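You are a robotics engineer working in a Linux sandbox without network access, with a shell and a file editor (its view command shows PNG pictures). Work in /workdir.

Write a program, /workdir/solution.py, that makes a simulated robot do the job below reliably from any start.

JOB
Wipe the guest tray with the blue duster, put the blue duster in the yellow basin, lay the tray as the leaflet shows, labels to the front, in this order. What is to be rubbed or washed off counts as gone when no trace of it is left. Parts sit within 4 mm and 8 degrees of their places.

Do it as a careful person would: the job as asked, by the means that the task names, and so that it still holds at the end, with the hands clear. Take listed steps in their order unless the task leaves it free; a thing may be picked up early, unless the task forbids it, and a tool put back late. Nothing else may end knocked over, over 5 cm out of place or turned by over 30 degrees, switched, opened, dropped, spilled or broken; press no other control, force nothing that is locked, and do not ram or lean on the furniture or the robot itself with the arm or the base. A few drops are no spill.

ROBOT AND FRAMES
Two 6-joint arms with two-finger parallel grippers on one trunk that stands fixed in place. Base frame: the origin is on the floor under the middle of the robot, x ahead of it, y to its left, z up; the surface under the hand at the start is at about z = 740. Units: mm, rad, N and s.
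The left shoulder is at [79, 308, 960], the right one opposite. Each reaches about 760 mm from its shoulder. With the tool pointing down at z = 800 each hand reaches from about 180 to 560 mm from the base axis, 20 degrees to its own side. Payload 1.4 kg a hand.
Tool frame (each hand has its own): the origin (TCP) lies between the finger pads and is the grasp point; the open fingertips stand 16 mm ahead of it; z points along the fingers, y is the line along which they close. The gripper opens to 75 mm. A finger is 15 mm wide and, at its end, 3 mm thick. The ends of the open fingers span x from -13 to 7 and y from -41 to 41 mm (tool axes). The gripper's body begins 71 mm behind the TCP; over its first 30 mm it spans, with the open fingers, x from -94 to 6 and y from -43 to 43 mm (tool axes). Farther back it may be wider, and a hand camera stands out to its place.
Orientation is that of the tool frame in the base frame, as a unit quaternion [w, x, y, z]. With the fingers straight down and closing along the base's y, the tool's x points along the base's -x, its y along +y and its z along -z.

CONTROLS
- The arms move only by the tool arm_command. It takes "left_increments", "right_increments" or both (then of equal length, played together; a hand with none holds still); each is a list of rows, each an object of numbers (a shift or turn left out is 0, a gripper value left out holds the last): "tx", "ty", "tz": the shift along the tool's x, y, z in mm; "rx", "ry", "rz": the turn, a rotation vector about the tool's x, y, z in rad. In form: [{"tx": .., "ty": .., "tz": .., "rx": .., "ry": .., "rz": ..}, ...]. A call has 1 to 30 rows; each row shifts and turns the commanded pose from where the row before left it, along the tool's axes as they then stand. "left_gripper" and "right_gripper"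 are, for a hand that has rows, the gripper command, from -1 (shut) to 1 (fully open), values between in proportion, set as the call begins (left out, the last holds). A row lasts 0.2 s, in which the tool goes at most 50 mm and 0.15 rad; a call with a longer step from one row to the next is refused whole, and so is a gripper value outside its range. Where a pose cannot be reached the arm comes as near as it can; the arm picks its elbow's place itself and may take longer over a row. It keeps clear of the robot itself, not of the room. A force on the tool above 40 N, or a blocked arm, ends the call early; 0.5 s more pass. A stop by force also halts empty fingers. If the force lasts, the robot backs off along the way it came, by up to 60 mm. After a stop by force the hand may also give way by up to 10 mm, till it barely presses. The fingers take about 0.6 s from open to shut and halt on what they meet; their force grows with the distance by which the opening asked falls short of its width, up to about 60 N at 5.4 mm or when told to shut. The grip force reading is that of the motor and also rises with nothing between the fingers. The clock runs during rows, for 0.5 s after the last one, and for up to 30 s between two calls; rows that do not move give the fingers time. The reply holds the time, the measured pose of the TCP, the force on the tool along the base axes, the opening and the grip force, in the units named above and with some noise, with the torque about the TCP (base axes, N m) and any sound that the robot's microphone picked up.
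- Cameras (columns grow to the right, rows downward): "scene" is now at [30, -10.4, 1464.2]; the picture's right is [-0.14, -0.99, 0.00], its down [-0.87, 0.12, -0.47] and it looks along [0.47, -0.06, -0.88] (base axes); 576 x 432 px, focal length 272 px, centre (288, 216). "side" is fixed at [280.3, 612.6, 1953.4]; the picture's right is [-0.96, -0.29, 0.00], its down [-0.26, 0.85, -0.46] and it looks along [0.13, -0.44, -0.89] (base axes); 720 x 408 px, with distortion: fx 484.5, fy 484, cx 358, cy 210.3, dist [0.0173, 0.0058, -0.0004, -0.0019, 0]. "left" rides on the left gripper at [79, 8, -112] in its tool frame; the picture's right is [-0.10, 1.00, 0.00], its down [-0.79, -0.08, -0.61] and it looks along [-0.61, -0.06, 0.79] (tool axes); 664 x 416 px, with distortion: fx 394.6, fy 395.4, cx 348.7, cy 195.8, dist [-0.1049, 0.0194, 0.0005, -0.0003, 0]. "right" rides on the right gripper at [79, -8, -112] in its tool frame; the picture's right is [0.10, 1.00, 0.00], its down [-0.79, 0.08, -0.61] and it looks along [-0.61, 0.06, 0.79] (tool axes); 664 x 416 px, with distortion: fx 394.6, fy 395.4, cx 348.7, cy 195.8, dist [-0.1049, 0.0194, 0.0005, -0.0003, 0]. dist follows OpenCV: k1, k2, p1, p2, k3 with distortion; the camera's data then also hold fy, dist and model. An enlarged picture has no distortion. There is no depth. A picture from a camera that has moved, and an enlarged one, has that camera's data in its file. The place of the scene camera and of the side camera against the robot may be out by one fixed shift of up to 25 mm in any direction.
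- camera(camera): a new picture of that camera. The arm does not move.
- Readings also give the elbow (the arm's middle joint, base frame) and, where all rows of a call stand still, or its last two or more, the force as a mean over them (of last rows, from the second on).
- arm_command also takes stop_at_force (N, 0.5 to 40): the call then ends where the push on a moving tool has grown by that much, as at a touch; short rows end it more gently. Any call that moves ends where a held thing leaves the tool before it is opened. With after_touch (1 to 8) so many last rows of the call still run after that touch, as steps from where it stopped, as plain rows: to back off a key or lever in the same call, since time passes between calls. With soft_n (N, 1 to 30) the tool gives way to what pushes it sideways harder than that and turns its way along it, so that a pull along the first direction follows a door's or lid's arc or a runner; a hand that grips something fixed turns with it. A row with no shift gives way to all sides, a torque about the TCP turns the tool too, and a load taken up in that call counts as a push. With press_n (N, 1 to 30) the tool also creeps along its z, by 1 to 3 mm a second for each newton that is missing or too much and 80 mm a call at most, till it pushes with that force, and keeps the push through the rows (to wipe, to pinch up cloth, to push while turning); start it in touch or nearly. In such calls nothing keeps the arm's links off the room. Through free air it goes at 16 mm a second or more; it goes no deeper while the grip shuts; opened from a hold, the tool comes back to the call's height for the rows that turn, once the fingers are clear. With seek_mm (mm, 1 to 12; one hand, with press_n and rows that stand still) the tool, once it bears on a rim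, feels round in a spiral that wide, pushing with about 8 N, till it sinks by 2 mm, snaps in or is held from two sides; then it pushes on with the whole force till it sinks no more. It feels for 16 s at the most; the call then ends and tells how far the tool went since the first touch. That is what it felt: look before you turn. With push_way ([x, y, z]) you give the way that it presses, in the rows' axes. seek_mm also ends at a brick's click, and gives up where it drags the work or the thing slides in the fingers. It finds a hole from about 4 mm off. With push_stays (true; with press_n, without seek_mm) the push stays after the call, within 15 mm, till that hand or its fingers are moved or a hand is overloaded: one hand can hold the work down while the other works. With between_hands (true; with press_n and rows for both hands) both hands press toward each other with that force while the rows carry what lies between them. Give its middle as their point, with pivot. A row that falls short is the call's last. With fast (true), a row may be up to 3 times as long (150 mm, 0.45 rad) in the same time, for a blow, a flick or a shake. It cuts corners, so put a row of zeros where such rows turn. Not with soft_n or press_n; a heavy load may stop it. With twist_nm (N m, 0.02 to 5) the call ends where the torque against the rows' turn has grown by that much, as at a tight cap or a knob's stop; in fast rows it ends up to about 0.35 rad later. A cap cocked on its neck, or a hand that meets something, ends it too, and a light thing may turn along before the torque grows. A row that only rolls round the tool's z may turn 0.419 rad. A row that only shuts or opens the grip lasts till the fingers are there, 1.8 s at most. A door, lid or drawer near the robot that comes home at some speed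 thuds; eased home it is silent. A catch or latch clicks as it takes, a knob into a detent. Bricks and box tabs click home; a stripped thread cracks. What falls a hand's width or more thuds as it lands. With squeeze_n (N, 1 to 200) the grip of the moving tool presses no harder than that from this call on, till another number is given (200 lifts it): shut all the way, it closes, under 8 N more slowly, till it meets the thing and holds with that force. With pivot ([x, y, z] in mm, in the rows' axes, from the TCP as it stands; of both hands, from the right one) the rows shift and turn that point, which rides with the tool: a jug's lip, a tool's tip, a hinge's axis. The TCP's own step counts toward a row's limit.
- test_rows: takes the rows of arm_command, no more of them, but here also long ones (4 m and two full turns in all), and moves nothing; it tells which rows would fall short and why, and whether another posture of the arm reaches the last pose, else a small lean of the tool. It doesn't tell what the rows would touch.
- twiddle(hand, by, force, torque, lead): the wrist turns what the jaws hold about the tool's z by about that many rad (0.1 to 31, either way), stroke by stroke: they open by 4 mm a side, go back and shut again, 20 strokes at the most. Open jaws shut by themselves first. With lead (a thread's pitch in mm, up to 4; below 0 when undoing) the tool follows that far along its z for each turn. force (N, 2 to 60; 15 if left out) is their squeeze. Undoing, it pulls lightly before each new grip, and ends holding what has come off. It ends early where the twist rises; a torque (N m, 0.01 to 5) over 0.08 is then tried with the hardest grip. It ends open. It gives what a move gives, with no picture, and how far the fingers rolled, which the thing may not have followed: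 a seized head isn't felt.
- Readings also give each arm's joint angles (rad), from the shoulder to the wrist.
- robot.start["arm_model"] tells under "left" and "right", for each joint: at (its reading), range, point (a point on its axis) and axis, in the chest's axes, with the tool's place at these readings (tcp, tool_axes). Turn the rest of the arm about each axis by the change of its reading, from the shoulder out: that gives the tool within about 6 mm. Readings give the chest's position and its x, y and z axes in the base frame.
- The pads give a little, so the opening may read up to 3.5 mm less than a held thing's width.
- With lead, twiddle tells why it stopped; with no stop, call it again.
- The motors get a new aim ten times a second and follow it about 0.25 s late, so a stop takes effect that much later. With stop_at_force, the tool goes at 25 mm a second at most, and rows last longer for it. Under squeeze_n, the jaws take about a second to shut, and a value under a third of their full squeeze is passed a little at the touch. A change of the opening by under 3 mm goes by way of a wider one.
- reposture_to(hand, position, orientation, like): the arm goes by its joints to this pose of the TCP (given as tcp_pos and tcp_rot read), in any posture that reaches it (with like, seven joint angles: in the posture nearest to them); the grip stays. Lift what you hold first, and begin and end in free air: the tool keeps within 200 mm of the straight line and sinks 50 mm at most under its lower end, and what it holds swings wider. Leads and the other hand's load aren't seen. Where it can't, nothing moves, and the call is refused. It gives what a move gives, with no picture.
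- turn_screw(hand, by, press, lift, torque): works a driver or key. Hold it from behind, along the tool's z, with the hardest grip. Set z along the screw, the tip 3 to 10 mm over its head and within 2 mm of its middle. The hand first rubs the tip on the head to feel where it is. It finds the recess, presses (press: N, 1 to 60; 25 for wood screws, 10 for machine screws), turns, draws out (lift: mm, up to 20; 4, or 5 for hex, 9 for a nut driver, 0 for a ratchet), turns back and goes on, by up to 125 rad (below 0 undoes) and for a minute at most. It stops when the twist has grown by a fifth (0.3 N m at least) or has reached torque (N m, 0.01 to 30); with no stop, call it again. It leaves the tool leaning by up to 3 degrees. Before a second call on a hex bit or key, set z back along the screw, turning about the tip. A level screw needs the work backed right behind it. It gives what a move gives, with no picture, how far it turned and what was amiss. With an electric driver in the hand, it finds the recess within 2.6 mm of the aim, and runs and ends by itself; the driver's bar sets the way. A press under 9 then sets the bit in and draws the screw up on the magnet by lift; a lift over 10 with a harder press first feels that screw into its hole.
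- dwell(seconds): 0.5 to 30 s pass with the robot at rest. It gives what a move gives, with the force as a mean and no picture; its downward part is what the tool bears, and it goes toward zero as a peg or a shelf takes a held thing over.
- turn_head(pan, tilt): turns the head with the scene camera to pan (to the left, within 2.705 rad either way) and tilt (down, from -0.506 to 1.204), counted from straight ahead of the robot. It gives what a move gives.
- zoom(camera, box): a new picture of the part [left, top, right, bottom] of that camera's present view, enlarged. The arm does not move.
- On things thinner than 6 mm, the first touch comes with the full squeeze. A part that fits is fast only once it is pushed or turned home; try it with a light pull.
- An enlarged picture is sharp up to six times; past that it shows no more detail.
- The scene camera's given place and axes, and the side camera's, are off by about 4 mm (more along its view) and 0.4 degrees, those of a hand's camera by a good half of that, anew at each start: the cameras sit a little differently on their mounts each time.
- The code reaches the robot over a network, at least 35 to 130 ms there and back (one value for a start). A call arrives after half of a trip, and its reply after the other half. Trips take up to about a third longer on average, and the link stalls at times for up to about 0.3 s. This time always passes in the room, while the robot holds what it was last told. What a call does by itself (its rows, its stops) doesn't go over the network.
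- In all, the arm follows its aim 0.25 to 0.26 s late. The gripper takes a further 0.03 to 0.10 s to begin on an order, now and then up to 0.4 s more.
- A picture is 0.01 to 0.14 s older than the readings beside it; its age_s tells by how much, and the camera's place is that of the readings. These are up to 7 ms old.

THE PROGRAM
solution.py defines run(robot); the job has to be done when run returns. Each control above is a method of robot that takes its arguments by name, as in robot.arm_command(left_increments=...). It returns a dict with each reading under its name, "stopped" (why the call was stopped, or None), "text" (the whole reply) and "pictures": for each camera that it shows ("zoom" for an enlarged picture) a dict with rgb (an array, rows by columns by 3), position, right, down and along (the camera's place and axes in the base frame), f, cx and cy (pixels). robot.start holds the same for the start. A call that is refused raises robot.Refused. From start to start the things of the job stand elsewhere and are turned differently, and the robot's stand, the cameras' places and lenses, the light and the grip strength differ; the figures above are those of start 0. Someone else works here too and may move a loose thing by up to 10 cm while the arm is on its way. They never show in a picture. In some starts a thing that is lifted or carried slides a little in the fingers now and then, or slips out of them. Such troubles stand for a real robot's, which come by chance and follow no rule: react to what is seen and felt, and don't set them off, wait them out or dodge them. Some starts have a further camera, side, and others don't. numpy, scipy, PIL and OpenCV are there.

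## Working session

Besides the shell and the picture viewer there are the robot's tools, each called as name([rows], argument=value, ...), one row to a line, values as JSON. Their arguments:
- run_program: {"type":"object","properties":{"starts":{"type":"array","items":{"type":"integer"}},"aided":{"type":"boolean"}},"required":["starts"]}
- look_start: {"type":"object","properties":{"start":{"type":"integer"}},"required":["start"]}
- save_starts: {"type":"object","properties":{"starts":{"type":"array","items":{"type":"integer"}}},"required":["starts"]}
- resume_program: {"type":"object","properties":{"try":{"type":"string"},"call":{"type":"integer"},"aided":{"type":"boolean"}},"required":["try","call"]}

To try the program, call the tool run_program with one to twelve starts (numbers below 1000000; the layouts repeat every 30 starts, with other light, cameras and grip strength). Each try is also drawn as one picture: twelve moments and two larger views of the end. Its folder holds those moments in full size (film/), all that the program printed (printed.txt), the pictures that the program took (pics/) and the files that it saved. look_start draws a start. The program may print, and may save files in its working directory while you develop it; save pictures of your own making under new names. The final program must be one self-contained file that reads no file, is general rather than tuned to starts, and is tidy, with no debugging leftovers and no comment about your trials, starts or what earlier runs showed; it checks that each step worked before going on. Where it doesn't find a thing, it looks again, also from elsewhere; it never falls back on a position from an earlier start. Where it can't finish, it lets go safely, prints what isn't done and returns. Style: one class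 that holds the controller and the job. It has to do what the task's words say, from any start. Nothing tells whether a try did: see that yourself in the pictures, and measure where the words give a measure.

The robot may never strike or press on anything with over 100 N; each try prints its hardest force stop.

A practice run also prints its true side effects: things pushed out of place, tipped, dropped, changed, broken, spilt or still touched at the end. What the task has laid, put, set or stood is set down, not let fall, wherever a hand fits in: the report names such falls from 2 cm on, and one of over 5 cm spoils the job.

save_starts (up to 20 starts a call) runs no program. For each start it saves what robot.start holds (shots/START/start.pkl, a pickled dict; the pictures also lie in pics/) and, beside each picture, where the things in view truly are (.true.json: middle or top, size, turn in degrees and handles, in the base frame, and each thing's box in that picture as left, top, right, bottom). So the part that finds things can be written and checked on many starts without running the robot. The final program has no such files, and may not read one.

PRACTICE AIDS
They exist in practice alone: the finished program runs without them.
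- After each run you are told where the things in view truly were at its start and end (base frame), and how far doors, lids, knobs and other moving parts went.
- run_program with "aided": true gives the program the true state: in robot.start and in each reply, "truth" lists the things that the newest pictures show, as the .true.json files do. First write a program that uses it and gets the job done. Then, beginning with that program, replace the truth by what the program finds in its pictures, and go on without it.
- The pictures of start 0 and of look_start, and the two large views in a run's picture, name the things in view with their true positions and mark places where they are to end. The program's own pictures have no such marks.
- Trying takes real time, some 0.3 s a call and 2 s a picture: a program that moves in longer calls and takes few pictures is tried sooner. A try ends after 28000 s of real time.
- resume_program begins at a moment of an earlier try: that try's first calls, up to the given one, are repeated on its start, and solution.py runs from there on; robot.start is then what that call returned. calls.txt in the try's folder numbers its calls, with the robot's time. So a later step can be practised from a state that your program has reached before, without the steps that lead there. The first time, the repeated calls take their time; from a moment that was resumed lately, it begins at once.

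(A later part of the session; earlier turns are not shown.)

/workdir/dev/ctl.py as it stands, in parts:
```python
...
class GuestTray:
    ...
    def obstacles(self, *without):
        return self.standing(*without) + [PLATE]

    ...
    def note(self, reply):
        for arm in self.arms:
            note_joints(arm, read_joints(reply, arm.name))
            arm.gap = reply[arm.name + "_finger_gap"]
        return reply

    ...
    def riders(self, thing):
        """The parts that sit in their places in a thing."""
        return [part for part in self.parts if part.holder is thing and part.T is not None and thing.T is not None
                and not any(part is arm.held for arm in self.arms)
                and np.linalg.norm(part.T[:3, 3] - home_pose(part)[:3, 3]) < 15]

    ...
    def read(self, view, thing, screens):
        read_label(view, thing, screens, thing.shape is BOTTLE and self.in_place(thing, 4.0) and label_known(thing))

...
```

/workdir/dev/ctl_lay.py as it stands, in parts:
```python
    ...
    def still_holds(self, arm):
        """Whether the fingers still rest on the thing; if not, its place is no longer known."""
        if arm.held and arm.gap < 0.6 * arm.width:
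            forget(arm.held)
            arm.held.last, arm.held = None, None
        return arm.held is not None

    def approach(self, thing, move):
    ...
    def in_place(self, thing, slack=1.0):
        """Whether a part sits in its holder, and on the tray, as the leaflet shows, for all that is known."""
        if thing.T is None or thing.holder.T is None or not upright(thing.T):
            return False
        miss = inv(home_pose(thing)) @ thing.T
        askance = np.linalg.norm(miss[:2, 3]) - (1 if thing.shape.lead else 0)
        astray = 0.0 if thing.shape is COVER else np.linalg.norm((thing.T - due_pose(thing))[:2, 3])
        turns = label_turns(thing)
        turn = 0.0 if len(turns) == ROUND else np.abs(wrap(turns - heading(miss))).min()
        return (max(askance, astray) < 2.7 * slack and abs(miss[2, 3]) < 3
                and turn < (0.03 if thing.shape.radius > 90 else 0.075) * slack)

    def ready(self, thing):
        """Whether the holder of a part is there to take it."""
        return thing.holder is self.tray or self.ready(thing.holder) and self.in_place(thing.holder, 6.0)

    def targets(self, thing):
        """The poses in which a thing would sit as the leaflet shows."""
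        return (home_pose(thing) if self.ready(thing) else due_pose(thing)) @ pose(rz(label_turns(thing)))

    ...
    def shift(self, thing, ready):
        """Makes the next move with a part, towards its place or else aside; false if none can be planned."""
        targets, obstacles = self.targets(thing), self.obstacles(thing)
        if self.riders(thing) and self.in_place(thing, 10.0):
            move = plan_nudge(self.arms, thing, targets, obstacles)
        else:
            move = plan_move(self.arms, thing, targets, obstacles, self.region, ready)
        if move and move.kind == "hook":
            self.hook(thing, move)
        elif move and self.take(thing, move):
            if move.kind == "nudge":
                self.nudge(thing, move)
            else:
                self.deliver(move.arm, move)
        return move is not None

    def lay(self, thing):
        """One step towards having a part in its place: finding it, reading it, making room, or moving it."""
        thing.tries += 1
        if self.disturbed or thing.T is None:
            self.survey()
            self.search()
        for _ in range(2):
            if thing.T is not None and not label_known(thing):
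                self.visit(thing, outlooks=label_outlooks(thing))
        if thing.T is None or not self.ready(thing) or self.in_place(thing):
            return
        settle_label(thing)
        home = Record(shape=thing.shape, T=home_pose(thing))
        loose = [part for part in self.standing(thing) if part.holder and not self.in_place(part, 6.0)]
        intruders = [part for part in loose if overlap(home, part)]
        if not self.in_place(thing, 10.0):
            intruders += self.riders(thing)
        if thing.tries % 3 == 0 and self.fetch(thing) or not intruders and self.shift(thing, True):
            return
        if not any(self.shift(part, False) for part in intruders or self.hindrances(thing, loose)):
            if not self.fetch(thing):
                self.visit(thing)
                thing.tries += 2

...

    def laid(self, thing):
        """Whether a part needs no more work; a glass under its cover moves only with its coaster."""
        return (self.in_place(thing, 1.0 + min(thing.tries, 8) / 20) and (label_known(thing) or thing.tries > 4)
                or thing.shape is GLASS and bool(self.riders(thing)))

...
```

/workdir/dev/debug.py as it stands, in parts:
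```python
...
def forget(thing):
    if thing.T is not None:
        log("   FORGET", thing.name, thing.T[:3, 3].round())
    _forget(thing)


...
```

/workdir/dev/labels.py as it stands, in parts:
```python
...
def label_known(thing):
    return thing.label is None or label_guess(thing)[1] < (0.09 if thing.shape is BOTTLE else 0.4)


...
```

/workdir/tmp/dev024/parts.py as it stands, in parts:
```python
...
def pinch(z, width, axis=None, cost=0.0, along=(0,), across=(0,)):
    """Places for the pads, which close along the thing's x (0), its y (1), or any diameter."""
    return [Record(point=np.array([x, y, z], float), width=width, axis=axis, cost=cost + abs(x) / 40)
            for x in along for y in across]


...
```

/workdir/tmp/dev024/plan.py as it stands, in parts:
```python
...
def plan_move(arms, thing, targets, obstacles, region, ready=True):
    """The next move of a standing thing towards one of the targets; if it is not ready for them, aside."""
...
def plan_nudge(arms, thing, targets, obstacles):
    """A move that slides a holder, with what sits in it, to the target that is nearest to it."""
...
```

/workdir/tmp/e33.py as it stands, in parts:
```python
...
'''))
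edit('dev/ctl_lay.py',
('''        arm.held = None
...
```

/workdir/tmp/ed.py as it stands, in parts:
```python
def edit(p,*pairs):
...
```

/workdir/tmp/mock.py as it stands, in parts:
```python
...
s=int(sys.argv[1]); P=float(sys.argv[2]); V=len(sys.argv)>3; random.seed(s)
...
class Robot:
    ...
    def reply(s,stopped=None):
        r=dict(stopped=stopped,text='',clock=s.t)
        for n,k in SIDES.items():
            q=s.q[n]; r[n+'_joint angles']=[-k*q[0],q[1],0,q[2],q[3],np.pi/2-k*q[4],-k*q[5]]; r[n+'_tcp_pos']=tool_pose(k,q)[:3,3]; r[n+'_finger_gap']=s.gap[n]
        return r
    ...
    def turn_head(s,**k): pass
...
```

```bash
cd /workdir && cat dev/parts.py tmp/mock.py
```

```text
# ---------------------------------------------------------------- the things of the job

ROUND, HALF_TURN, ONE_WAY = 24, 2, 1
ON_FACE, ON_SIDE, ON_HEAD = rx(np.pi / 2), ry(np.pi / 2), rx(np.pi)


def make_shape(edges, solids, screens=(), wall=(), pinches=(), turns=HALF_TURN, tumbles=(),
               floor=0.0, squeeze=20.0, lead=None, crisp=0.8, tinted=lambda points: True, face=None):
    """Turns is how often the outline repeats in a full turn, tumbles how it lies when tipped over.

    Floor is the height at which it carries what is put into it, lead how it enters its own place
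    if that fits closely, crisp the share of its edges that a picture can be expected to show,
    tinted tells where it has its main colour, and face holds the lines of its flat label as boxes.
    """
    skin = np.vstack([surface(body) for body in solids])
    rests = [pose(R, [0, 0, 0]) for R in (np.eye(3), *tumbles)]
    middle = (skin[:, :3].min(0) + skin[:, :3].max(0)) / 2
    for rest in rests:
        rest[:3, 3] = -np.r_[apply(rest, middle)[:2], apply(rest, skin[:, :3])[:, 2].min()]
    return Record(edges=np.vstack(edges), wall=lathe(wall), screens=list(screens), halo=1.0,
                  solids=solids, skin=skin, tinted=np.ones(len(skin), bool) & tinted(skin[:, :3]),
                  middle=middle, radius=np.linalg.norm(skin[:, :3] - middle, axis=1).max(),
                  height=skin[:, 2].max(), rests=rests, pinches=sum(pinches, []), turns=turns,
                  floor=floor, squeeze=squeeze, lead=lead, crisp=crisp, face=face)


def pinch(z, width, axis=None, cost=0.0, along=(0,), across=(0,)):
    """Places for the pads, which close along the thing's x (0), its y (1), or any diameter."""
    return [Record(point=np.array([x, y, z], float), width=width, axis=axis, cost=cost + abs(x) / 40)
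            for x in along for y in across]


def leading(corner, lean, play, over=False):
    """A thing goes into, or over, its place leaning towards one corner, with that much play there."""
    way = np.sign(corner) if corner[0] != corner[1] else unit(np.array(corner))
    return Record(corner=np.r_[corner, 0], lean=np.r_[lean, 0], way=np.r_[-way if over else way, 0], play=play)


def tub(length, width, corner, height, wall, top, bottom, floor, **options):
    inner = max(corner - wall / 2, 0)
    edges = [brim(length, width, corner, height, 1, top), brim(length, width, corner, 0, -1, bottom),
             brim(length - 2 * wall, width - 2 * wall, inner, height, 1, top, inward=True)]
    solids = [solid(length, width, corner, 0, height, wall), solid(length, width, corner, 0, floor)]
    x, y = length / 2, width / 2
    walls = [box(*(sign * np.array(spans)), (bottom / 2, height - top / 2)) for sign in (-1, 1)
             for spans in (((corner / 2 - x, x - corner / 2), (y - wall, y)), ((x - wall, x), (corner / 2 - y, y - corner / 2)))]
    return make_shape(edges, solids, walls, floor=floor, **options)


def holder(width, height, holes):
    pinches = [pinch(height / 2, width, 1, along=(0, -30, 30, -55, 55))]
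    return make_shape(block(192, width, height) + holes, [solid(192, width, 0, 0, height)],
                      [slab(192, width, height)], pinches=pinches, tumbles=[ON_FACE, ON_HEAD],
                      floor=5.0, squeeze=35.0, crisp=0.7)


def carton(height):
    pinches = [pinch(z, width, axis, cost + extra) for width, axis, cost in ((22, 1, 0), (45, 0, 0.4))
               for z, extra in ((height - 20, 0), (height - 10, 0.3), (height - 35, 0.6))]
    face = Record(frame=pose(ON_FACE, (0, -11, height - 25)), half=np.array([17.0, 17.0]),
                  boxes=[(-14.5, 14.5, 3.0, 8.0), (-6.5, 6.5, -8.7, -3.2)])
    return make_shape(block(45, 22, height), [solid(45, 22, 0, 0, height)], [slab(45, 22, height)],
                      pinches=pinches, tumbles=[ON_FACE, ON_SIDE, ON_HEAD], squeeze=15.0, face=face,
                      lead=leading((22.5, 11), (0.12, 0.17), 1.0))


def leaflet():
    lean = pose(rx(-0.533), (0, 0, 8))
    rim = brim(424, 294, 0, 0, rounding=0.0, step=8.0)
    board = lean @ pose(rx(np.pi / 2), (0, 0, 147))
    edges = np.c_[apply(board, rim[:, :3]), (rim[:, 3:12].reshape(-1, 3, 3) @ board[:3, :3].T).reshape(-1, 9),
                  rim[:, 12]]
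    solids = [solid(424, 294, 0, -6, 0, frame=board), solid(424, 150, 0, 0, 6, frame=flat(0, 75, 0))]
    screen = convex(apply(board, box((-212, 212), (-147, 147), (-4, 0)).points))
    shape = make_shape([edges], solids, [screen], turns=ONE_WAY)
    shape.rests = [np.eye(4)]
    return shape


TRAY = tub(354, 258, 3, 20, 8.1, 2.4, 3.9, 4.0, crisp=0.7)
BASIN = tub(190.4, 170.4, 20.8, 27.9, 3, 1, 9.8, 4.0, crisp=0.7,
            tinted=lambda points: np.abs(points[:, :2]).max(1) > 70)
DISH = tub(86, 58, 10.5, 18, 3.9, 1.1, 4.2, 4.0, crisp=0.55, tumbles=[ON_FACE, ON_SIDE, ON_HEAD],
           pinches=[pinch(10, 58, 1, along=(0, -15, 15, -26, 26)), pinch(15, 4, 0, 2.0, (0, -10, 10), (-41, 41)),
                    pinch(15, 4, 1, 2.0, (0, -22, 22), (-27, 27))])
LEAFLET = leaflet()
STAND = holder(52, 24, [ring(37, 24, inward=True, x=x) for x in (-69, -23, 23, 69)])
RACK = holder(40, 30, [brim(47, 24, 0, 30, inward=True, x=x) for x in (-60, 0, 60)])
TALL_CARTON, SHORT_CARTON = carton(100), carton(75)
BOTTLE = make_shape(
    [ring(23.6, 95, rounding=0.9, step=3), ring(23.6, 81.5, facing=-1, step=3), ring(35, 70.4),
     ring(35, 0, facing=-1, rounding=3.7)],
    [solid(35, 35, 17.5, 0, 74), solid(23.6, 23.6, 11.8, 74, 95)],
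    [turned([(1, 17), (70.4, 17), (80.5, 11)]), turned([(81.5, 11.5), (94.5, 11.5)])],
    wall=[(3, 17.5), (70.4, 17.5)], turns=ROUND, tumbles=[ON_FACE],
    lead=leading((10, 10), (0.13, 0.13), 1.0),
    pinches=[pinch(57, 35), pinch(89.5, 23.6, cost=0.6), pinch(45, 35, cost=0.6)],
    tinted=lambda points: (np.abs(points[:, 2] - 43) > 16) & (np.hypot(points[:, 0], points[:, 1]) > 13))
SOAP = make_shape(
    block(58, 38, 22, 4.5) + [brim(56, 15, 0, 22, inward=True)], [solid(58, 38, 4.5, 0, 22)],
    [convex(np.r_[slab(52, 32, 22).points, slab(58, 38, 16).points + [0, 0, 3]])],
    pinches=[pinch(z, width, axis, (z - 14) / 10, along) for z in (14, 17.5)
             for width, axis, along in ((58, 0, (0, -8, 8)), (38, 1, (0, -16, 16)))],
    tumbles=[ON_FACE, ON_SIDE, ON_HEAD], crisp=0.7,
    tinted=lambda points: (np.abs(points[:, 1]) > 8) | (points[:, 2] < 20),
    face=Record(frame=flat(0, 0, 22), half=np.array([25.0, 5.5]),
                boxes=[(-22.5, -16.6, -2.2, 4), (-16, -2.4, -2.2, 2.7), (-2, 1, -2.2, 3.6), (3.3, 7.7, -2.2, 4),
                       (8, 22.7, -2.2, 2.7), (17.7, 20.2, -3.8, -2.2)]))
COASTER = make_shape(
    [ring(60, 16, rounding=1.9), ring(60, 0, facing=-1, rounding=3.2),
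     ring(51.9, 16, inward=True, rounding=0.8)], [solid(60, 60, 30, 0, 16, 5), solid(60, 60, 30, 0, 4)],
    wall=[(3, 30), (14, 30)],
    pinches=[pinch(8.5, 60), pinch(14, 60, cost=2.0), pinch(15, 6, None, 2.0, across=(-27, 27))],
    turns=ROUND, tumbles=[ON_HEAD, ON_FACE], floor=4.0, crisp=0.7)
GLASS = make_shape(
    [ring(53.6, 85), ring(49.6, 85, inward=True), ring(45.3, 0, facing=-1)],
    [solid(50, 50, 25, 0, 45), solid(53.6, 53.6, 26.8, 45, 85)], [turned([(0, 22), (84, 26)])],
    wall=[(0, 22.65), (85, 26.8)],
    pinches=[pinch(70, 53), pinch(50, 51, cost=0.8)], turns=ROUND, tumbles=[ON_FACE, ON_HEAD],
    floor=74.2, lead=leading((16, 16), (0.08, 0.08), 2.0), crisp=0.55)
COVER = make_shape(
    [ring(58.7, 15.8, rounding=1.0), ring(58.7, 0, facing=-1)], [solid(58.7, 58.7, 29.35, 0, 15.8)],
    [turned([(0, 29), (15.5, 29)])], wall=[(0, 29.35), (15, 29.35)], pinches=[pinch(8.5, 58.7)],
    turns=ROUND, tumbles=[ON_HEAD, ON_FACE], squeeze=9.0, lead=leading((20, 20), (0.14, 0.14), 1.2, over=True))
DUSTER = make_shape([np.zeros((0, 13))], [solid(100, 100, 10, 0, 18)], [slab(104, 104, 18)],
                    pinches=[pinch(11, 31, 0), pinch(11, 31, 1)], turns=4, squeeze=200.0)
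PLATE = Record(T=np.eye(4), shape=Record(
    solids=[solid(260, 850, 0, 600, 892, frame=flat(32, 0, 0))], middle=np.array([32.0, 0, 830]),
    radius=460.0, screens=[box((-98, 162), (-425, 425), (830, 892))], halo=8.0))

# Logarithms of red and of blue over green and of green itself, against the table; the last's spread.
COLOURS = {
    "table": (0.0, 0.0, -0.05, 0.22), "tray": (-0.01, 0.02, 0.58, 0.15), "white": (0.05, -0.055, 0.42, 0.3),
    "teak": (0.39, -0.5, -0.6, 0.55), "yellow": (0.21, -0.95, 0.0, 0.35), "green": (-0.46, -0.09, -0.1, 0.45),
    "pink": (0.28, -0.03, 0.0, 0.35), "sky": (-0.28, 0.28, -0.3, 0.4), "blue": (-0.21, 1.04, -0.9, 0.45),
    "slate": (-0.065, -0.02, -0.3, 0.3), "glass": (-0.11, -0.03, 0.1, 0.25)}

FIXTURES = [("tray", TRAY, "tray"), ("leaflet", LEAFLET, "white"), ("basin", BASIN, "yellow"),
            ("duster", DUSTER, "blue")]

# The leaflet, step by step: name, shape, colour, what it goes into, and where in that (right, back).
LAYOUT = [
    ("carton rack", RACK, "teak", "tray", (-58, 85)),
    ("bottle stand", STAND, "teak", "tray", (-58, 2)),
    ("soap dish", DISH, "slate", "tray", (-58, -75)),
    ("back coaster", COASTER, "teak", "tray", (118.5, 50)),
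    ("front coaster", COASTER, "teak", "tray", (118.5, -45)),
    ("vanity kit", SHORT_CARTON, "white", "carton rack", (0, 0)),
    ("shower cap", SHORT_CARTON, "sky", "carton rack", (60, 0)),
    ("dental kit", TALL_CARTON, "green", "carton rack", (-60, 0)),
    ("conditioner", BOTTLE, "white", "bottle stand", (-23, 0)),
    ("shower gel", BOTTLE, "green", "bottle stand", (23, 0)),
    ("shampoo", BOTTLE, "yellow", "bottle stand", (-69, 0)),
    ("body lotion", BOTTLE, "pink", "bottle stand", (69, 0)),
    ("soap", SOAP, "white", "soap dish", (0, 0)),
    ("back glass", GLASS, "glass", "back coaster", (0, 0)),
    ("front glass", GLASS, "glass", "front coaster", (0, 0)),
    ("back cover", COVER, "white", "back glass", (0, 0)),
    ("front cover", COVER, "white", "front glass", (0, 0))]
LAYOUT_STEPS = (5, 8, 12, 15, 17)


def make_things():
    """All things by name, as yet without a pose."""
    things = {}
    for name, shape, colour, *place in FIXTURES + LAYOUT:
        things[name] = Record(name=name, shape=shape, colour=colour, T=None, doubt=2.5,
                              tries=0, alarms=0, searches=0, missed_at=[],
                              holder=things[place[0]] if place else None, spot=place[1] if place else None)
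        forget(things[name])
    return things


def middle_of(thing):
    return apply(thing.T, thing.shape.middle)


def lowest(shape, T):
    return apply(T, shape.skin[:, :3])[..., 2].min(-1)


def top_of(shape, T):
    return apply(T, shape.skin[:, :3])[:, 2].max()


def upright(T):
    return T[2, 2] > 0.95


def base_of(part):
    """The part on the floor of the tray that is to carry a part, or else the part itself."""
    return base_of(part.holder) if part.holder.holder else part


def seat_in(thing, T):
    """Where the leaflet wants a thing whose holder stands at T, the latter turned to the front."""
    return T @ flat(*thing.spot, thing.holder.shape.floor)


def due_pose(thing):
    """The place that the leaflet gives to a thing, by the tray."""
    return seat_in(thing, due_pose(thing.holder)) if thing.holder else thing.T


def home_pose(thing):
    """The same by its holder, as that stands."""
    holder = thing.holder
    front = heading(due_pose(holder))
    turn = 0.0 if holder.shape.turns == ROUND else wrap(heading(holder.T) - front, np.pi)
    return seat_in(thing, flat(*holder.T[:3, 3], front + turn))
# control-flow fuzz: perfect kinematics, faked vision with random failures
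import sys,os,pickle,random,traceback,time
os.makedirs('/tmp/mock',exist_ok=True); os.chdir('/tmp/mock')
src=open('/workdir/solution.py').read()
src=src[:src.index('# ---- development only')]
s=int(sys.argv[1]); P=float(sys.argv[2]); V=len(sys.argv)>3; random.seed(s)
G={}; exec(compile(src,'solution.py','exec'),G); globals().update({k:v for k,v in G.items() if not k.startswith('__')})
start=pickle.load(open(f'/workdir/shots/{s}/start.pkl','rb'))
Tc,TR=pickle.load(open(f'/workdir/tmp/w{s}.pkl','rb')); TR={n:t for n,(t,i) in TR.items()}
class Robot:
    class Refused(Exception): pass
    def __init__(s): s.start=start; s.q={n:read_joints(start,n) for n in SIDES}; s.cmd={n:tool_pose(SIDES[n],s.q[n]) for n in SIDES}; s.gap={n:75. for n in SIDES}; s.t=0
    def reply(s,stopped=None):
        r=dict(stopped=stopped,text='',clock=s.t)
        for n,k in SIDES.items():
            q=s.q[n]; r[n+'_joint angles']=[-k*q[0],q[1],0,q[2],q[3],np.pi/2-k*q[4],-k*q[5]]; r[n+'_tcp_pos']=tool_pose(k,q)[:3,3]; r[n+'_finger_gap']=s.gap[n]
        return r
    def go(s,n):
        q=solve_joints(SIDES[n],s.cmd[n])
        if np.isfinite(q).all(): s.q[n]=np.clip(s.q[n],q-FRICTION-SAG,q+FRICTION-SAG)
    def arm_command(s,**k):
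        for n in SIDES:
            if n+'_gripper' in k:
                s.gap[n]=(k[n+'_gripper']+1)*37.5
                if s.gap[n]==0 and random.random()>P: s.gap[n]=cur[0]
            assert len(k.get(n+'_increments',[]))<=30
            for r in k.get(n+'_increments',[]):
                v=np.array([r[x] for x in ROW_KEYS]); assert np.isfinite(v).all() and np.linalg.norm(v[:3])<=50 and np.linalg.norm(v[3:])<=0.15
                s.cmd[n]=s.cmd[n]@pose(rot(v[3:]),v[:3]); s.go(n); s.t+=0.2
                if random.random()<P/150:
                    if random.random()<0.5: s.gap[n]=0.
                    return s.reply('stop')
        s.t+=0.7; return s.reply()
    def reposture_to(s,hand,position,orientation,like):
        if random.random()<P: raise s.Refused('no')
        w,x,y,z=orientation; s.cmd[hand]=pose(Rotation.from_quat([x,y,z,w]).as_matrix(),position); s.go(hand); return s.reply()
    def turn_head(s,**k): pass
    def camera(s,camera): return dict(pictures={camera:start['pictures'][camera]})
    def zoom(s,camera,box): return dict(pictures=dict(zoom={**start['pictures'][camera]}))
cur=[0]
_take=GuestTray.take
LOG=[]
def take(self,t,m): LOG.append(f'{t.name}:{m.kind}/{m.arm.name[0]}{getattr(m,"cost",99):.0f}') if hasattr(m,'kind') else 0; cur[0]=10. if t is self.duster else m.width; return _take(self,t,m)
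GuestTray.take=take
_hk=GuestTray.hook
def hook(self,t,m):
    LOG.append(f'{t.name}:hook/{m.arm.name[0]}99'); _hk(self,t,m)
    if t.T is not None and random.random()>P: t.T=TR[t.name]=shifted(t.T,m.way*0.8)
GuestTray.hook=hook
_lg=GuestTray.let_go
def let_go(self,arm,T,o): TR[arm.held.name]=T; _lg(self,arm,T,o)
GuestTray.let_go=let_go
def fit(view,things,*a,**k):
    bad=random.random()<P/3
    return Record(step=np.zeros(6),information=np.zeros((6,6)),support=0.1 if bad else 0.9,count=300,each=[Record(T=t.T,doubt=1.,count=100,support=0.05 if random.random()<P/40 else 0.9) for t in things],motion=np.eye(4))
def find(view,maps,missing,known,*a):
    for t in missing:
        if random.random()>P and TR.get(t.name) is not None:
            t.T=TR[t.name]
            if t.tries and random.random()<P*2 and t.T[2,3]<741: t.T=flat(*t.T[:2,3],TABLE,random.random()*6)@random.choice(t.shape.rests)
def find_tray(v,m,t): t.T=TR['tray']; v.T=Tc
def find_leaflet(v,t): t.T=TR['leaflet']
TR['duster']=TR['basin']@flat(0,0,4)
def read_label(v,t,s,r=0):
    if t.label is not None and random.random()<(0.6 if P else 1): t.label=t.label*0; t.label[0,len(t.name)%2 if t.shape is not BOTTLE else 17*len(t.name)%180]=20
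G.update(fit=fit,find=find,find_tray=find_tray,find_leaflet=find_leaflet,read_label=read_label,find_duster=lambda v,k:None if random.random()<P else TR['duster'],
  duster_share=lambda *a:random.random()>P,find_marks=lambda *a:np.zeros((0,3)),colour_maps=lambda *a:1)
GuestTray.overview=lambda self,p=None: make_view(start['pictures']['scene'],self.head.T)
_f=GuestTray.finish
def fin(self): _f(self); print(s,'t',round(self.robot.t),'cpu',round(time.process_time()),''.join(str(p.tries) for p in self.parts),*[l for l in LOG if V or 'aside' in l or 6<int(l.split('/')[-1][1:])<50 or int(l.split('/')[-1][1:])>=50],end=' ')
GuestTray.finish=fin
try: G['run'](Robot())
except Exception: print(s,traceback.format_exc()[-900:])
```

```bash
cd /workdir && cat tmp/ed.py && cat dev/debug.py | head -150
```

```text
def edit(p,*pairs):
    s=open(p).read()
    for a,b in pairs:
        if isinstance(a,tuple):
            i=s.index(a[0]); j=s.index(a[1],i) if a[1] else len(s); s=s[:i]+b+s[j:]
        else:
            assert a in s,(p,a); s=s.replace(a,b)
    open(p,'w').write(s)


# ---- development only
import pickle as _pickle
np.set_printoptions(precision=1, suppress=True, linewidth=200)
_count = [0]


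def keep(view, name, things=None, **extra):
    _count[0] += 1
    f = f"v{_count[0]:03d}_{name}".replace(" ", "_")
    cv2.imwrite(f + ".jpg", view.rgb[:, :, ::-1].astype(np.uint8), [cv2.IMWRITE_JPEG_QUALITY, 96])
    _pickle.dump(dict(T=view.T, f=view.f, centre=view.centre,
                      things={n: t.T for n, t in (things or {}).items()}, **extra), open(f + ".pkl", "wb"))
    return f


_trace = open("trace.txt", "w", buffering=1)


def log(*words):
    print(*words, file=_trace)


class Late(BaseException):
    pass


_limit = 1700
_work = GuestTray.work


def _new_work(self):
    global _limit
    try:
        _work(self)
    except Late:
        print("LATE")
    _limit = 0


GuestTray.work = _new_work


class Traced:
    """Logs every call."""
    def __init__(self, robot, job):
        self._robot, self._job, self.start, self.Refused, self.n, self.clock = robot, job, robot.start, robot.Refused, 0, 0
        self.truth, self.scene = {}, False

    def __getattr__(self, name):
        def call(**kw):
            r = getattr(self._robot, name)(**kw)
            self.n += 1
            if r.get("truth"):
                self.truth = {**(getattr(self, "truth", {}) if kw.get("camera") == "scene" and self.scene else {}), **{t["name"]: t for t in (r["truth"]["things"] if isinstance(r["truth"], dict) else r["truth"])}}
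            self.scene = kw.get("camera") == "scene"
            if _limit and self.clock > _limit:
                raise Late()
            if "clock" in r:
                self.last, self.clock = r, r["clock"]
            if name in ("arm_command", "reposture_to"):
                arm = [a for a in self._job.arms if a.name + "_increments" in kw or kw.get("hand") == a.name][0]
                q = read_joints(r, arm.name)
                extra = [l for l in r["text"].split("\n") if not l.startswith(("left", "right", "clock", "chest", "head"))]
                opts = {k: (len(v) if k.endswith("ments") else round(v, 2) if isinstance(v, float) else v) for k, v in kw.items() if k not in ("position", "orientation")}
                log(f"  #{self.n} {r['clock']:.1f}", name[:3], *[f"{k[:7]}={v}" for k, v in opts.items()], "tcp", np.array(r[arm.name + "_tcp_pos"]).round(),
                    "lag", ((solve_joints(arm.side, arm.command) - q) * 1000).round(), "F", r[arm.name + "_force"], "gap", r[arm.name + "_finger_gap"], r["stopped"] or "", *extra)
            return r
        return call


_init = GuestTray.__init__


def _traced_init(self, robot):
    _init(self, Traced(robot, self))


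GuestTray.__init__ = _traced_init


def _fmt(v):
    if isinstance(v, Record):
        if getattr(v, "kind", "") == "hook":
            return f"<hook {v.arm.name} cost {v.cost:.1f} way {v.way.round()} q {readings_for(v.arm, v.tool).round(2)}>"
        if getattr(v, "kind", "") == "borrow":
            return f"<borrow {v.arm.name} w{v.width:.0f} tilt{np.degrees(np.arccos(np.clip(-v.tool[2, 2], -1, 1))):.0f}>"
        if hasattr(v, "kind"):
            return f"<{v.kind} {v.arm.name} cost {v.cost:.1f} w{v.width:.0f} op{v.opening:.0f}/{v.release:.0f} tilt{np.degrees(np.arccos(np.clip(-v.tool[2, 2], -1, 1))):.0f} to {v.target[:3, 3].round()}>"
        if hasattr(v, "support"):
            return f"<sup {v.support:.2f} n{v.count} {v.step[:3]} {(v.step[3:] * 1000).round()}>"
        return getattr(v, "name", "<>")
    if isinstance(v, list):
        return "[" + " ".join(_fmt(x) for x in v) + "]"
    if isinstance(v, float):
        return f"{v:.1f}"
    return "" if callable(v) or isinstance(v, np.ndarray) else str(v)


def _wrap(name, before=True):
    old = getattr(GuestTray, name)

    def new(self, *a, **k):
        if before:
            log(f"{name}(", *[_fmt(x) for x in a], ")")
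        r = old(self, *a, **k)
        if r is not None and name != "survey" and not (name in ("sight", "inspect") and r):
            log(f" {name} ->", _fmt(r))
        return r
    setattr(GuestTray, name, new)


for _n in ("take", "put", "rub", "lay", "nudge", "hook", "fetch", "visit", "survey", "give_back", "follow_tray"):
    _wrap(_n)
_wrap("enter")
for _n in ("insert", "line_up", "fit_grip", "settle", "sight", "inspect", "hindrances"):
    _wrap(_n, False)
_look, _overview, _fit_level = GuestTray.look, GuestTray.overview, fit_level


def _new_look(self, arm, sought=None):
    before = {t.name: t.T for t in self.standing()}
    view = _look(self, arm, sought)
    f = keep(view, arm.name + "_" + (arm.held.name if arm.held else sought.name if sought else ""), self.things, tool=true_tool(arm), gap=arm.gap,
             held=arm.held and arm.held.name, grip=arm.grip, truth=self.robot.truth, q=arm.q, clarity=view.clarity, doubts={n: t.doubt for n, t in self.things.items()})
    _last[0] = f
    notes = [f"{n}:{c:.2f}{(self.things[n].T - before[n])[:2, 3]}" for n, c in view.clarity.items()
             if c < 0.55 or sought and n == sought.name or np.linalg.norm((self.things[n].T - before[n])[:2, 3]) > 1.5]
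    log("  look", f, _fmt(view.agreement), "" if view.agreement.placed else "UNPLACED", *notes, "DISTURBED" * self.disturbed)
    return view


_last = [None]
_fit_grip = GuestTray.fit_grip


def _new_fit_grip(self, arm, view):
    r = _fit_grip(self, arm, view)
    m = _pickle.load(open(_last[0] + ".pkl", "rb"))
    m["grip"] = arm.grip
    _pickle.dump(m, open(_last[0] + ".pkl", "wb"))
    return r


GuestTray.fit_grip = _new_fit_grip


def _new_overview(self, points=None):
    view = _overview(self, points)
```

```bash
cd /workdir && ls runs | tail -15 && grep -h -o "gap=[-0-9.]*" runs/024_start*/trace.txt | sed 's/gap=//' | awk '$1<9' | sort -n | uniq -c | head -50; sed -n 1,12p runs/024_start41/trace.txt | cut -c1-250
```

```text
022_start3
023_start26
023_start3
024_start31
024_start32
024_start33
024_start34
024_start35
024_start36
024_start40
024_start41
024_start44
024_start45
024_start47
024_start55
  #1 0.8 rep hand=left like=[-0.4149468196793385, 0.10663554520489282, 0.0, 1.8166734894496022, 1.2253134889438855, 1.5919546157460345, -0.4099656576296885] tcp [286. 422. 954.] lag [ 1. -0.  0. -1.  0. -0.] F [-0.6, 0.9, -0.6] gap 75.0 
  #2 5.3 arm left_in=20 tcp [-154.  517.  949.] lag [  4.  12.  -9. -15.   4.   2.] F [1.0, -0.9, 0.5] gap 75.0 
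  #3 6.1 rep hand=right like=[0.11669716210870369, 0.24477354356824688, 0.0, 1.636279010251744, 1.2388227102938851, 1.5601691811387433, 0.11495936217026578] tcp [ 354. -259.  956.] lag [ 0.  0. -0. -0. -0.  0.] F [0.0, 0.0, 0.1] gap 75.0 
  #4 11.0 arm right_i=21 tcp [-156. -517.  948.] lag [-2. 10. -7. -9.  8. -5.] F [-0.2, -1.6, -0.2] gap 75.0 
  overview v001_scene
survey( <> )
   find basin:[ 299. -319.  740.]
   find carton rack:[288. 518. 740.] bottle stand:[270. 304. 740.] soap dish:[745. 286. 740.] back coaster:[ 442. -256.  740.] front coaster:[ 721. -340.  740.] vanity kit:[511.  98. 740.] shower cap:[406. 323. 740.] dental kit:[440. 400. 740.] condi
  overview v002_scene
take( duster <> )
  #20 19.0 rep hand=right like=[-2.354210733903924, 0.30406846042034974, 0.0, 1.5944612733228056, 1.2407482340169111, 1.573114074810542, -0.0020302837783591292] tcp [-156. -517.  948.] lag [ -4.  10.  -7. -10.   8.  -5.] F [0.3, 0.0, -0.4] gap 75.0 
  #21 25.2 arm right_i=28 tcp [ 384. -103.  914.] lag [ 6. 12. -9. -8.  6.  8.] F [-1.8, -0.9, 0.1] gap 75.0 
```

```bash
cd /workdir && grep -h -o "gap [-0-9.]*" runs/02[0-4]_start*/trace.txt | sed 's/gap //' | awk '$1<9' | sort -n | uniq -c | awk '{printf "%s:%s ", $2, $1}'; echo; sed -n 150,220p dev/debug.py
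```

```text
0.0:162 0.1:80 0.2:15 0.3:20 0.5:1 0.7:2 0.8:7 2.0:1 3.2:24 3.3:17 3.4:33 3.5:49 3.6:13 3.7:6 3.8:18 4.0:3 4.1:3 4.2:3 4.5:9 5.0:18 5.1:2 5.2:6 5.3:2 5.5:1 5.8:6 6.2:2 6.3:1 6.4:2 6.7:4 6.8:12 6.9:4 7.0:2 7.1:1 7.2:9 7.3:32 7.4:22 7.5:8 7.6:2 7.7:14 7.8:16 7.9:35 8.0:22 8.1:28 8.2:45 8.3:59 8.4:76 8.5:87 8.6:91 8.7:87 8.8:52 8.9:63 
    view = _overview(self, points)
    log("  overview", keep(view, "scene", self.things, truth=self.robot.truth))
    return view


def fit_level(view, thing, screens, shift):
    r = _fit_level(view, thing, screens, shift)
    if hasattr(thing, "name") and (view.f < 600 or r.support < 0.6 * thing.shape.crisp or np.linalg.norm(r.step[:3]) > 2):
        log("   fit", thing.name, _fmt(r))
    return r


GuestTray.look, GuestTray.overview = _new_look, _new_overview
_find_marks = find_marks


def find_marks(*a):
    m = _find_marks(*a)
    print("marks", len(m), m[np.argsort(-m[:, 2])][:6] * [1, 1, 100] if len(m) < 40 else np.percentile(m[:, 2] * 100, [0, 10, 50, 90, 100]).round())
    return m



_forget, _read_label, _find, _lay = forget, read_label, find, GuestTray.lay


def forget(thing):
    if thing.T is not None:
        log("   FORGET", thing.name, thing.T[:3, 3].round())
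    _forget(thing)


def read_label(view, thing, screens, in_row=False):
    _read_label(view, thing, screens, in_row)
    if thing.label is not None and (view.f < 600 or in_row):
        log("   label", thing.name, np.degrees(label_guess(thing)).round())


def find(view, maps, missing, known, *a):
    _find(view, maps, missing, known, *a)
    log("   find", *[f"{t.name}:" + ("-" if t.T is None else f"{t.T[:3, 3].round()}{'' if upright(t.T) else 'LYING'}") for t in missing])


def _new_lay(self, thing):
    try:
        _lay(self, thing)
    except Exception:
        import traceback
        print(traceback.format_exc()[-700:])
        log(traceback.format_exc())
        for arm in self.arms:
            if arm.held:
                self.give_back(arm)
    if thing.T is not None and self.ready(thing):
        m = inv(home_pose(thing)) @ thing.T
        log(" LAID" if self.laid(thing) else " NOT LAID", thing.name, m[:3, 3], "due", (thing.T - due_pose(thing))[:2, 3], round(np.degrees(np.abs(wrap(label_turns(thing) - heading(m))).min()), 1))


GuestTray.lay = _new_lay
_finish = GuestTray.finish


def _new_finish(self):
    _finish(self)
    print(round(self.robot.clock), "s; tries", "".join(str(p.tries) for p in self.parts))
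    _pickle.dump({n: (t.T, t.label) for n, t in self.things.items()}, open("end.pkl", "wb"))


GuestTray.finish = _new_finish
```

```bash
cd /workdir && grep -E -B3 "gap (0\.[5-8]|2\.0) " runs/02[0-4]_start*/trace.txt | cut -c1-200 | head -60
```

```text
runs/021_start17/trace.txt-  #276 566.0 arm right_i=2 tcp [ 767. -369.  768.] lag [  1.   3. -21.   1.   1.  -8.] F [-2.5, 0.5, 0.7] gap 30.3 
runs/021_start17/trace.txt-  #277 567.0 arm right_i=2 tcp [ 767. -369.  774.] lag [  1.   8. -17.  10.  -2.   6.] F [-2.2, -0.2, -0.6] gap 30.3 
runs/021_start17/trace.txt- settle -> 3
runs/021_start17/trace.txt:  #278 569.4 arm squeeze=20.0 right_g=-1.0 right_i=2 tcp [ 770. -369.  779.] lag [ 0.  1.  9.  3. -4.  2.] F [2.0, 0.3, 0.5] gap 0.5 
--
runs/021_start21/trace.txt-  look v056_right_front_coaster <sup 0.79 n91 [0.7 0.2 0.6] [-1.  2.  0.]>  front coaster:1.17[0.9 0.2] 
runs/021_start21/trace.txt-  #244 541.9 arm right_i=2 tcp [723. -74. 766.] lag [ -6.  17. -13. -18.   1.   3.] F [-3.1, -0.9, 1.1] gap 75.2 
runs/021_start21/trace.txt- settle -> 0
runs/021_start21/trace.txt:  #245 547.9 arm squeeze=20.0 right_g=-1.0 right_i=2 tcp [728. -75. 770.] lag [-2. 13. -4. -0.  0.  1.] F [-0.1, 0.0, 0.6] gap 2.0 
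--
runs/024_start47/trace.txt- LAID back coaster [-0.8 -0.8  0. ] due [-0.8  0.8] 0.0
runs/024_start47/trace.txt-lay( front coaster )
runs/024_start47/trace.txt-hook( front coaster <hook right cost 2.3 way [-90.   6.   0.] q [-0.1  1.5  0.6  0.1 -0.   1.6]> )
runs/024_start47/trace.txt:  #256 544.6 arm right_g=-1.0 right_i=30 tcp [ 780. -350.  843.] lag [ -1.  38.  18. -44.  -2.   7.] F [-4.4, -0.1, 0.3] gap 0.8 
runs/024_start47/trace.txt:  #257 545.6 arm right_g=-1.0 right_i=1 tcp [ 780. -350.  831.] lag [ -1.  17.  13. -18.  -2.   7.] F [-0.1, -0.4, -0.2] gap 0.8 
runs/024_start47/trace.txt-  look v058_right_front_coaster <sup 0.80 n102 [ 0.9  0.3 -1.7] [ 2.  2. -1.]>  front coaster:1.13[1.  0.8] 
runs/024_start47/trace.txt:  #259 547.9 arm right_i=7 tcp [ 782. -345.  771.] lag [  5.  26. -23.   4.   7.   8.] F [0.1, -0.7, 0.5] gap 0.8 
runs/024_start47/trace.txt:  #260 549.7 arm right_i=6 tcp [ 779. -348.  769.] lag [ -3. -15.  20.  18.  -5.   3.] F [2.6, 0.0, 0.4] gap 0.7 
runs/024_start47/trace.txt:  #261 556.1 arm right_i=29 tcp [ 701. -342.  772.] lag [-5. -9. 16. 30. -4. -9.] F [2.0, 0.3, 0.3] gap 0.7 
runs/024_start47/trace.txt:  #262 558.3 arm right_i=7 tcp [ 701. -341.  882.] lag [  0. -23.  -3.   3.   1.  -0.] F [2.7, -0.3, -0.8] gap 0.8 
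runs/024_start47/trace.txt- NOT LAID front coaster [310.4 482.7  -4. ] due [ 460.2 -342.9] 3.9
runs/024_start47/trace.txt-lay( front coaster )
runs/024_start47/trace.txt-survey( )
runs/024_start47/trace.txt:  #263 564.5 arm right_i=28 tcp [-154. -518.  948.] lag [-11.  11.  -7. -12.   5.  -8.] F [1.7, 1.1, -0.7] gap 0.8 
--
runs/024_start47/trace.txt-   FORGET front coaster [ 801. -346.  740.]
runs/024_start47/trace.txt-   find front coaster:[ 736. -339.  740.]
runs/024_start47/trace.txt-take( front coaster <lay right cost 6.5 w60 op75/75 tilt45 to [341.  -3. 744.]> )
runs/024_start47/trace.txt:  #276 569.2 rep hand=right like=[-2.343416617806509, 0.30583809904026577, 0.0, 1.596195665041473, 1.2426897030308415, 1.5796822102748822, 0.002084198301865382] tcp [-154. -
runs/024_start47/trace.txt:  #277 575.5 arm right_i=28 tcp [ 574. -294.  900.] lag [  3.   8.   5. -24.   5.   4.] F [-2.6, -0.4, -0.1] gap 0.8 
```

```bash
cd /workdir && cat > tmp/e25.py <<'EOF'
exec(open('tmp/ed.py').read())
edit('dev/ctl_lay.py',
('''        if arm.held and arm.gap < 0.6 * arm.width:
            forget(arm.held)
            arm.held.last, arm.held = None, None
        return arm.held is not None
''','''        if arm.held and arm.gap < 0.8 * arm.width:
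            self.note(self.robot.dwell(seconds=1.5))
            if arm.gap < max(0.2 * arm.width, 1.6):
                forget(arm.held)
                arm.held.last, arm.held = None, None
            arm.width = arm.gap
        return arm.held is not None
'''),
('''        targets, obstacles = self.targets(thing), self.obstacles(thing)
        if self.riders(thing) and self.in_place(thing, 10.0):
            move = plan_nudge(self.arms, thing, targets, obstacles)
        else:
            move = plan_move(self.arms, thing, targets, obstacles, self.region, ready)
''','''        targets, obstacles, move = self.targets(thing), self.obstacles(thing), None
        if self.in_place(thing, 10.0) and (self.riders(thing) or thing.holder is self.tray):
            move = plan_nudge(self.arms, thing, targets, obstacles)
        if not move and not (self.in_place(thing, 10.0) and self.riders(thing)):
            move = plan_move(self.arms, thing, targets, obstacles, self.region, ready)
'''),
('''        if thing.T is None or not self.ready(thing) or self.in_place(thing):
''','''        if thing.T is None or not self.ready(thing) or self.in_place(thing, self.slack(thing)):
'''),
('''    def laid(self, thing):
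        """Whether a part needs no more work; a glass under its cover moves only with its coaster."""
        return (self.in_place(thing, 1.0 + min(thing.tries, 8) / 20) and (label_known(thing) or thing.tries > 4)
''','''    def slack(self, thing):
        """How much a part may be out: least if others are yet to go into it, and more after each try."""
        return (0.75 if thing.holder is self.tray and not self.riders(thing) else 1.0) + min(thing.tries, 8) / 20

    def laid(self, thing):
        """Whether a part needs no more work; a glass under its cover moves only with its coaster."""
        return (self.in_place(thing, self.slack(thing)) and (label_known(thing) or thing.tries > 4)
'''),
('askance = np.linalg.norm(miss[:2, 3])','off_centre = np.linalg.norm(miss[:2, 3])'),
('max(askance, astray)','max(off_centre, astray)'),
)
edit('dev/parts.py',('pinch(15, 6, None, 2.0, across=(-27, 27))','pinch(15, 6, None, 3.5, across=(-27, 27))'))
edit('tmp/mock.py',("    def turn_head(s,**k): pass\n","    def turn_head(s,**k): pass\n    def dwell(s,seconds): return s.reply()\n"))
EOF
python3 tmp/e25.py && ./build.sh dev/debug.py && cat tmp/both.sh && (for s in 0 2 4 6 8; do python3 tmp/mock.py $s 0; done > tmp/m1.txt 2>&1 & for s in 1 3 5 7 9; do python3 tmp/mock.py $s 0.1; done > tmp/m2.txt 2>&1; wait; cat tmp/m1.txt tmp/m2.txt | cut -c1-400)
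```

```text
2957 solution.py
#!/bin/bash
# usage: both.sh script n...   (splits the starts over two processes)
S=$1; shift; A=(); B=(); i=0
for n in "$@"; do if (( i % 2 == 0 )); then A+=($n); else B+=($n); fi; i=$((i+1)); done
/workdir/py ../tmp/$S "${A[@]}" > /tmp/o0.txt 2>&1 &
/workdir/py ../tmp/$S "${B[@]}" > /tmp/o1.txt 2>&1; wait
cat /tmp/o0.txt /tmp/o1.txt | sort -n -s -k1,1
0 t 919 cpu 22 21111222111121211 carton rack:set aside/l5 vanity kit:set aside/l3 shower cap:set aside/l5 dental kit:set aside/l5 shampoo:lay/r7 soap:set aside/l6 front glass:set aside/r6 Done: tray wiped, duster in the basin, tray laid.
2 t 767 cpu 13 31111111111121121 carton rack:hook/l99 carton rack:set aside/l10 soap:set aside/l5 back cover:set aside/r10 Done: tray wiped, duster in the basin, tray laid.
4 t 801 cpu 13 11111112121121121 dental kit:set aside/l4 shower gel:set aside/l4 soap:set aside/l7 back cover:set aside/r7 Done: tray wiped, duster in the basin, tray laid.
6 t 839 cpu 20 11211221111222121 soap dish:set aside/l8 vanity kit:set aside/l4 shower cap:set aside/l3 body lotion:set aside/l3 soap:set aside/l6 back glass:set aside/r7 back cover:set aside/r6 Done: tray wiped, duster in the basin, tray laid.
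8 t 804 cpu 10 11111121121111121 shower cap:set aside/l5 shower gel:set aside/l4 back cover:set aside/r7 Done: tray wiped, duster in the basin, tray laid.
1 t 1366 cpu 18 82111444112113211 front coaster:lay/r7 dental kit:set aside/l4 shampoo:set aside/l5 vanity kit:set aside/l4 shower cap:set aside/l3 vanity kit:set aside/l3 shower cap:set aside/l3 front glass:set aside/l4 Not done: putting the duster in the basin
3 t 941 cpu 20 21211111212131131 carton rack:hook/l99 soap dish:set aside/l12 conditioner:set aside/l8 shampoo:set aside/l4 soap:set aside/l7 back cover:set aside/r8 Done: tray wiped, duster in the basin, tray laid.
5 t 1017 cpu 24 11111522211132121 vanity kit:set aside/l3 shower cap:set aside/l3 dental kit:set aside/l5 conditioner:set aside/l3 shampoo:lay/l13 soap:set aside/l6 soap:set aside/l6 back glass:set aside/r6 back cover:set aside/r6 Done: tray wiped, duster in the basin, tray laid.
7 t 1847 cpu 33 116112845324332222 front coaster:lay/r10 front coaster:lay/r10 vanity kit:set aside/r5 shower cap:set aside/l4 vanity kit:set aside/l7 shower cap:set aside/l3 shower cap:set aside/l3 dental kit:set aside/l3 conditioner:set aside/r4 shower gel:set aside/r3 shampoo:set aside/l3 body lotion:set aside/r3 soap:set aside/l6 soap:set aside/l6 vanity kit:set aside/l7 shower cap:set aside/l
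9 t 860 cpu 14 11111122111231222 dental kit:set aside/l5 soap:set aside/l5 back cover:set aside/r6 front cover:set aside/r6 Done: tray wiped, duster in the basin, tray laid.
```

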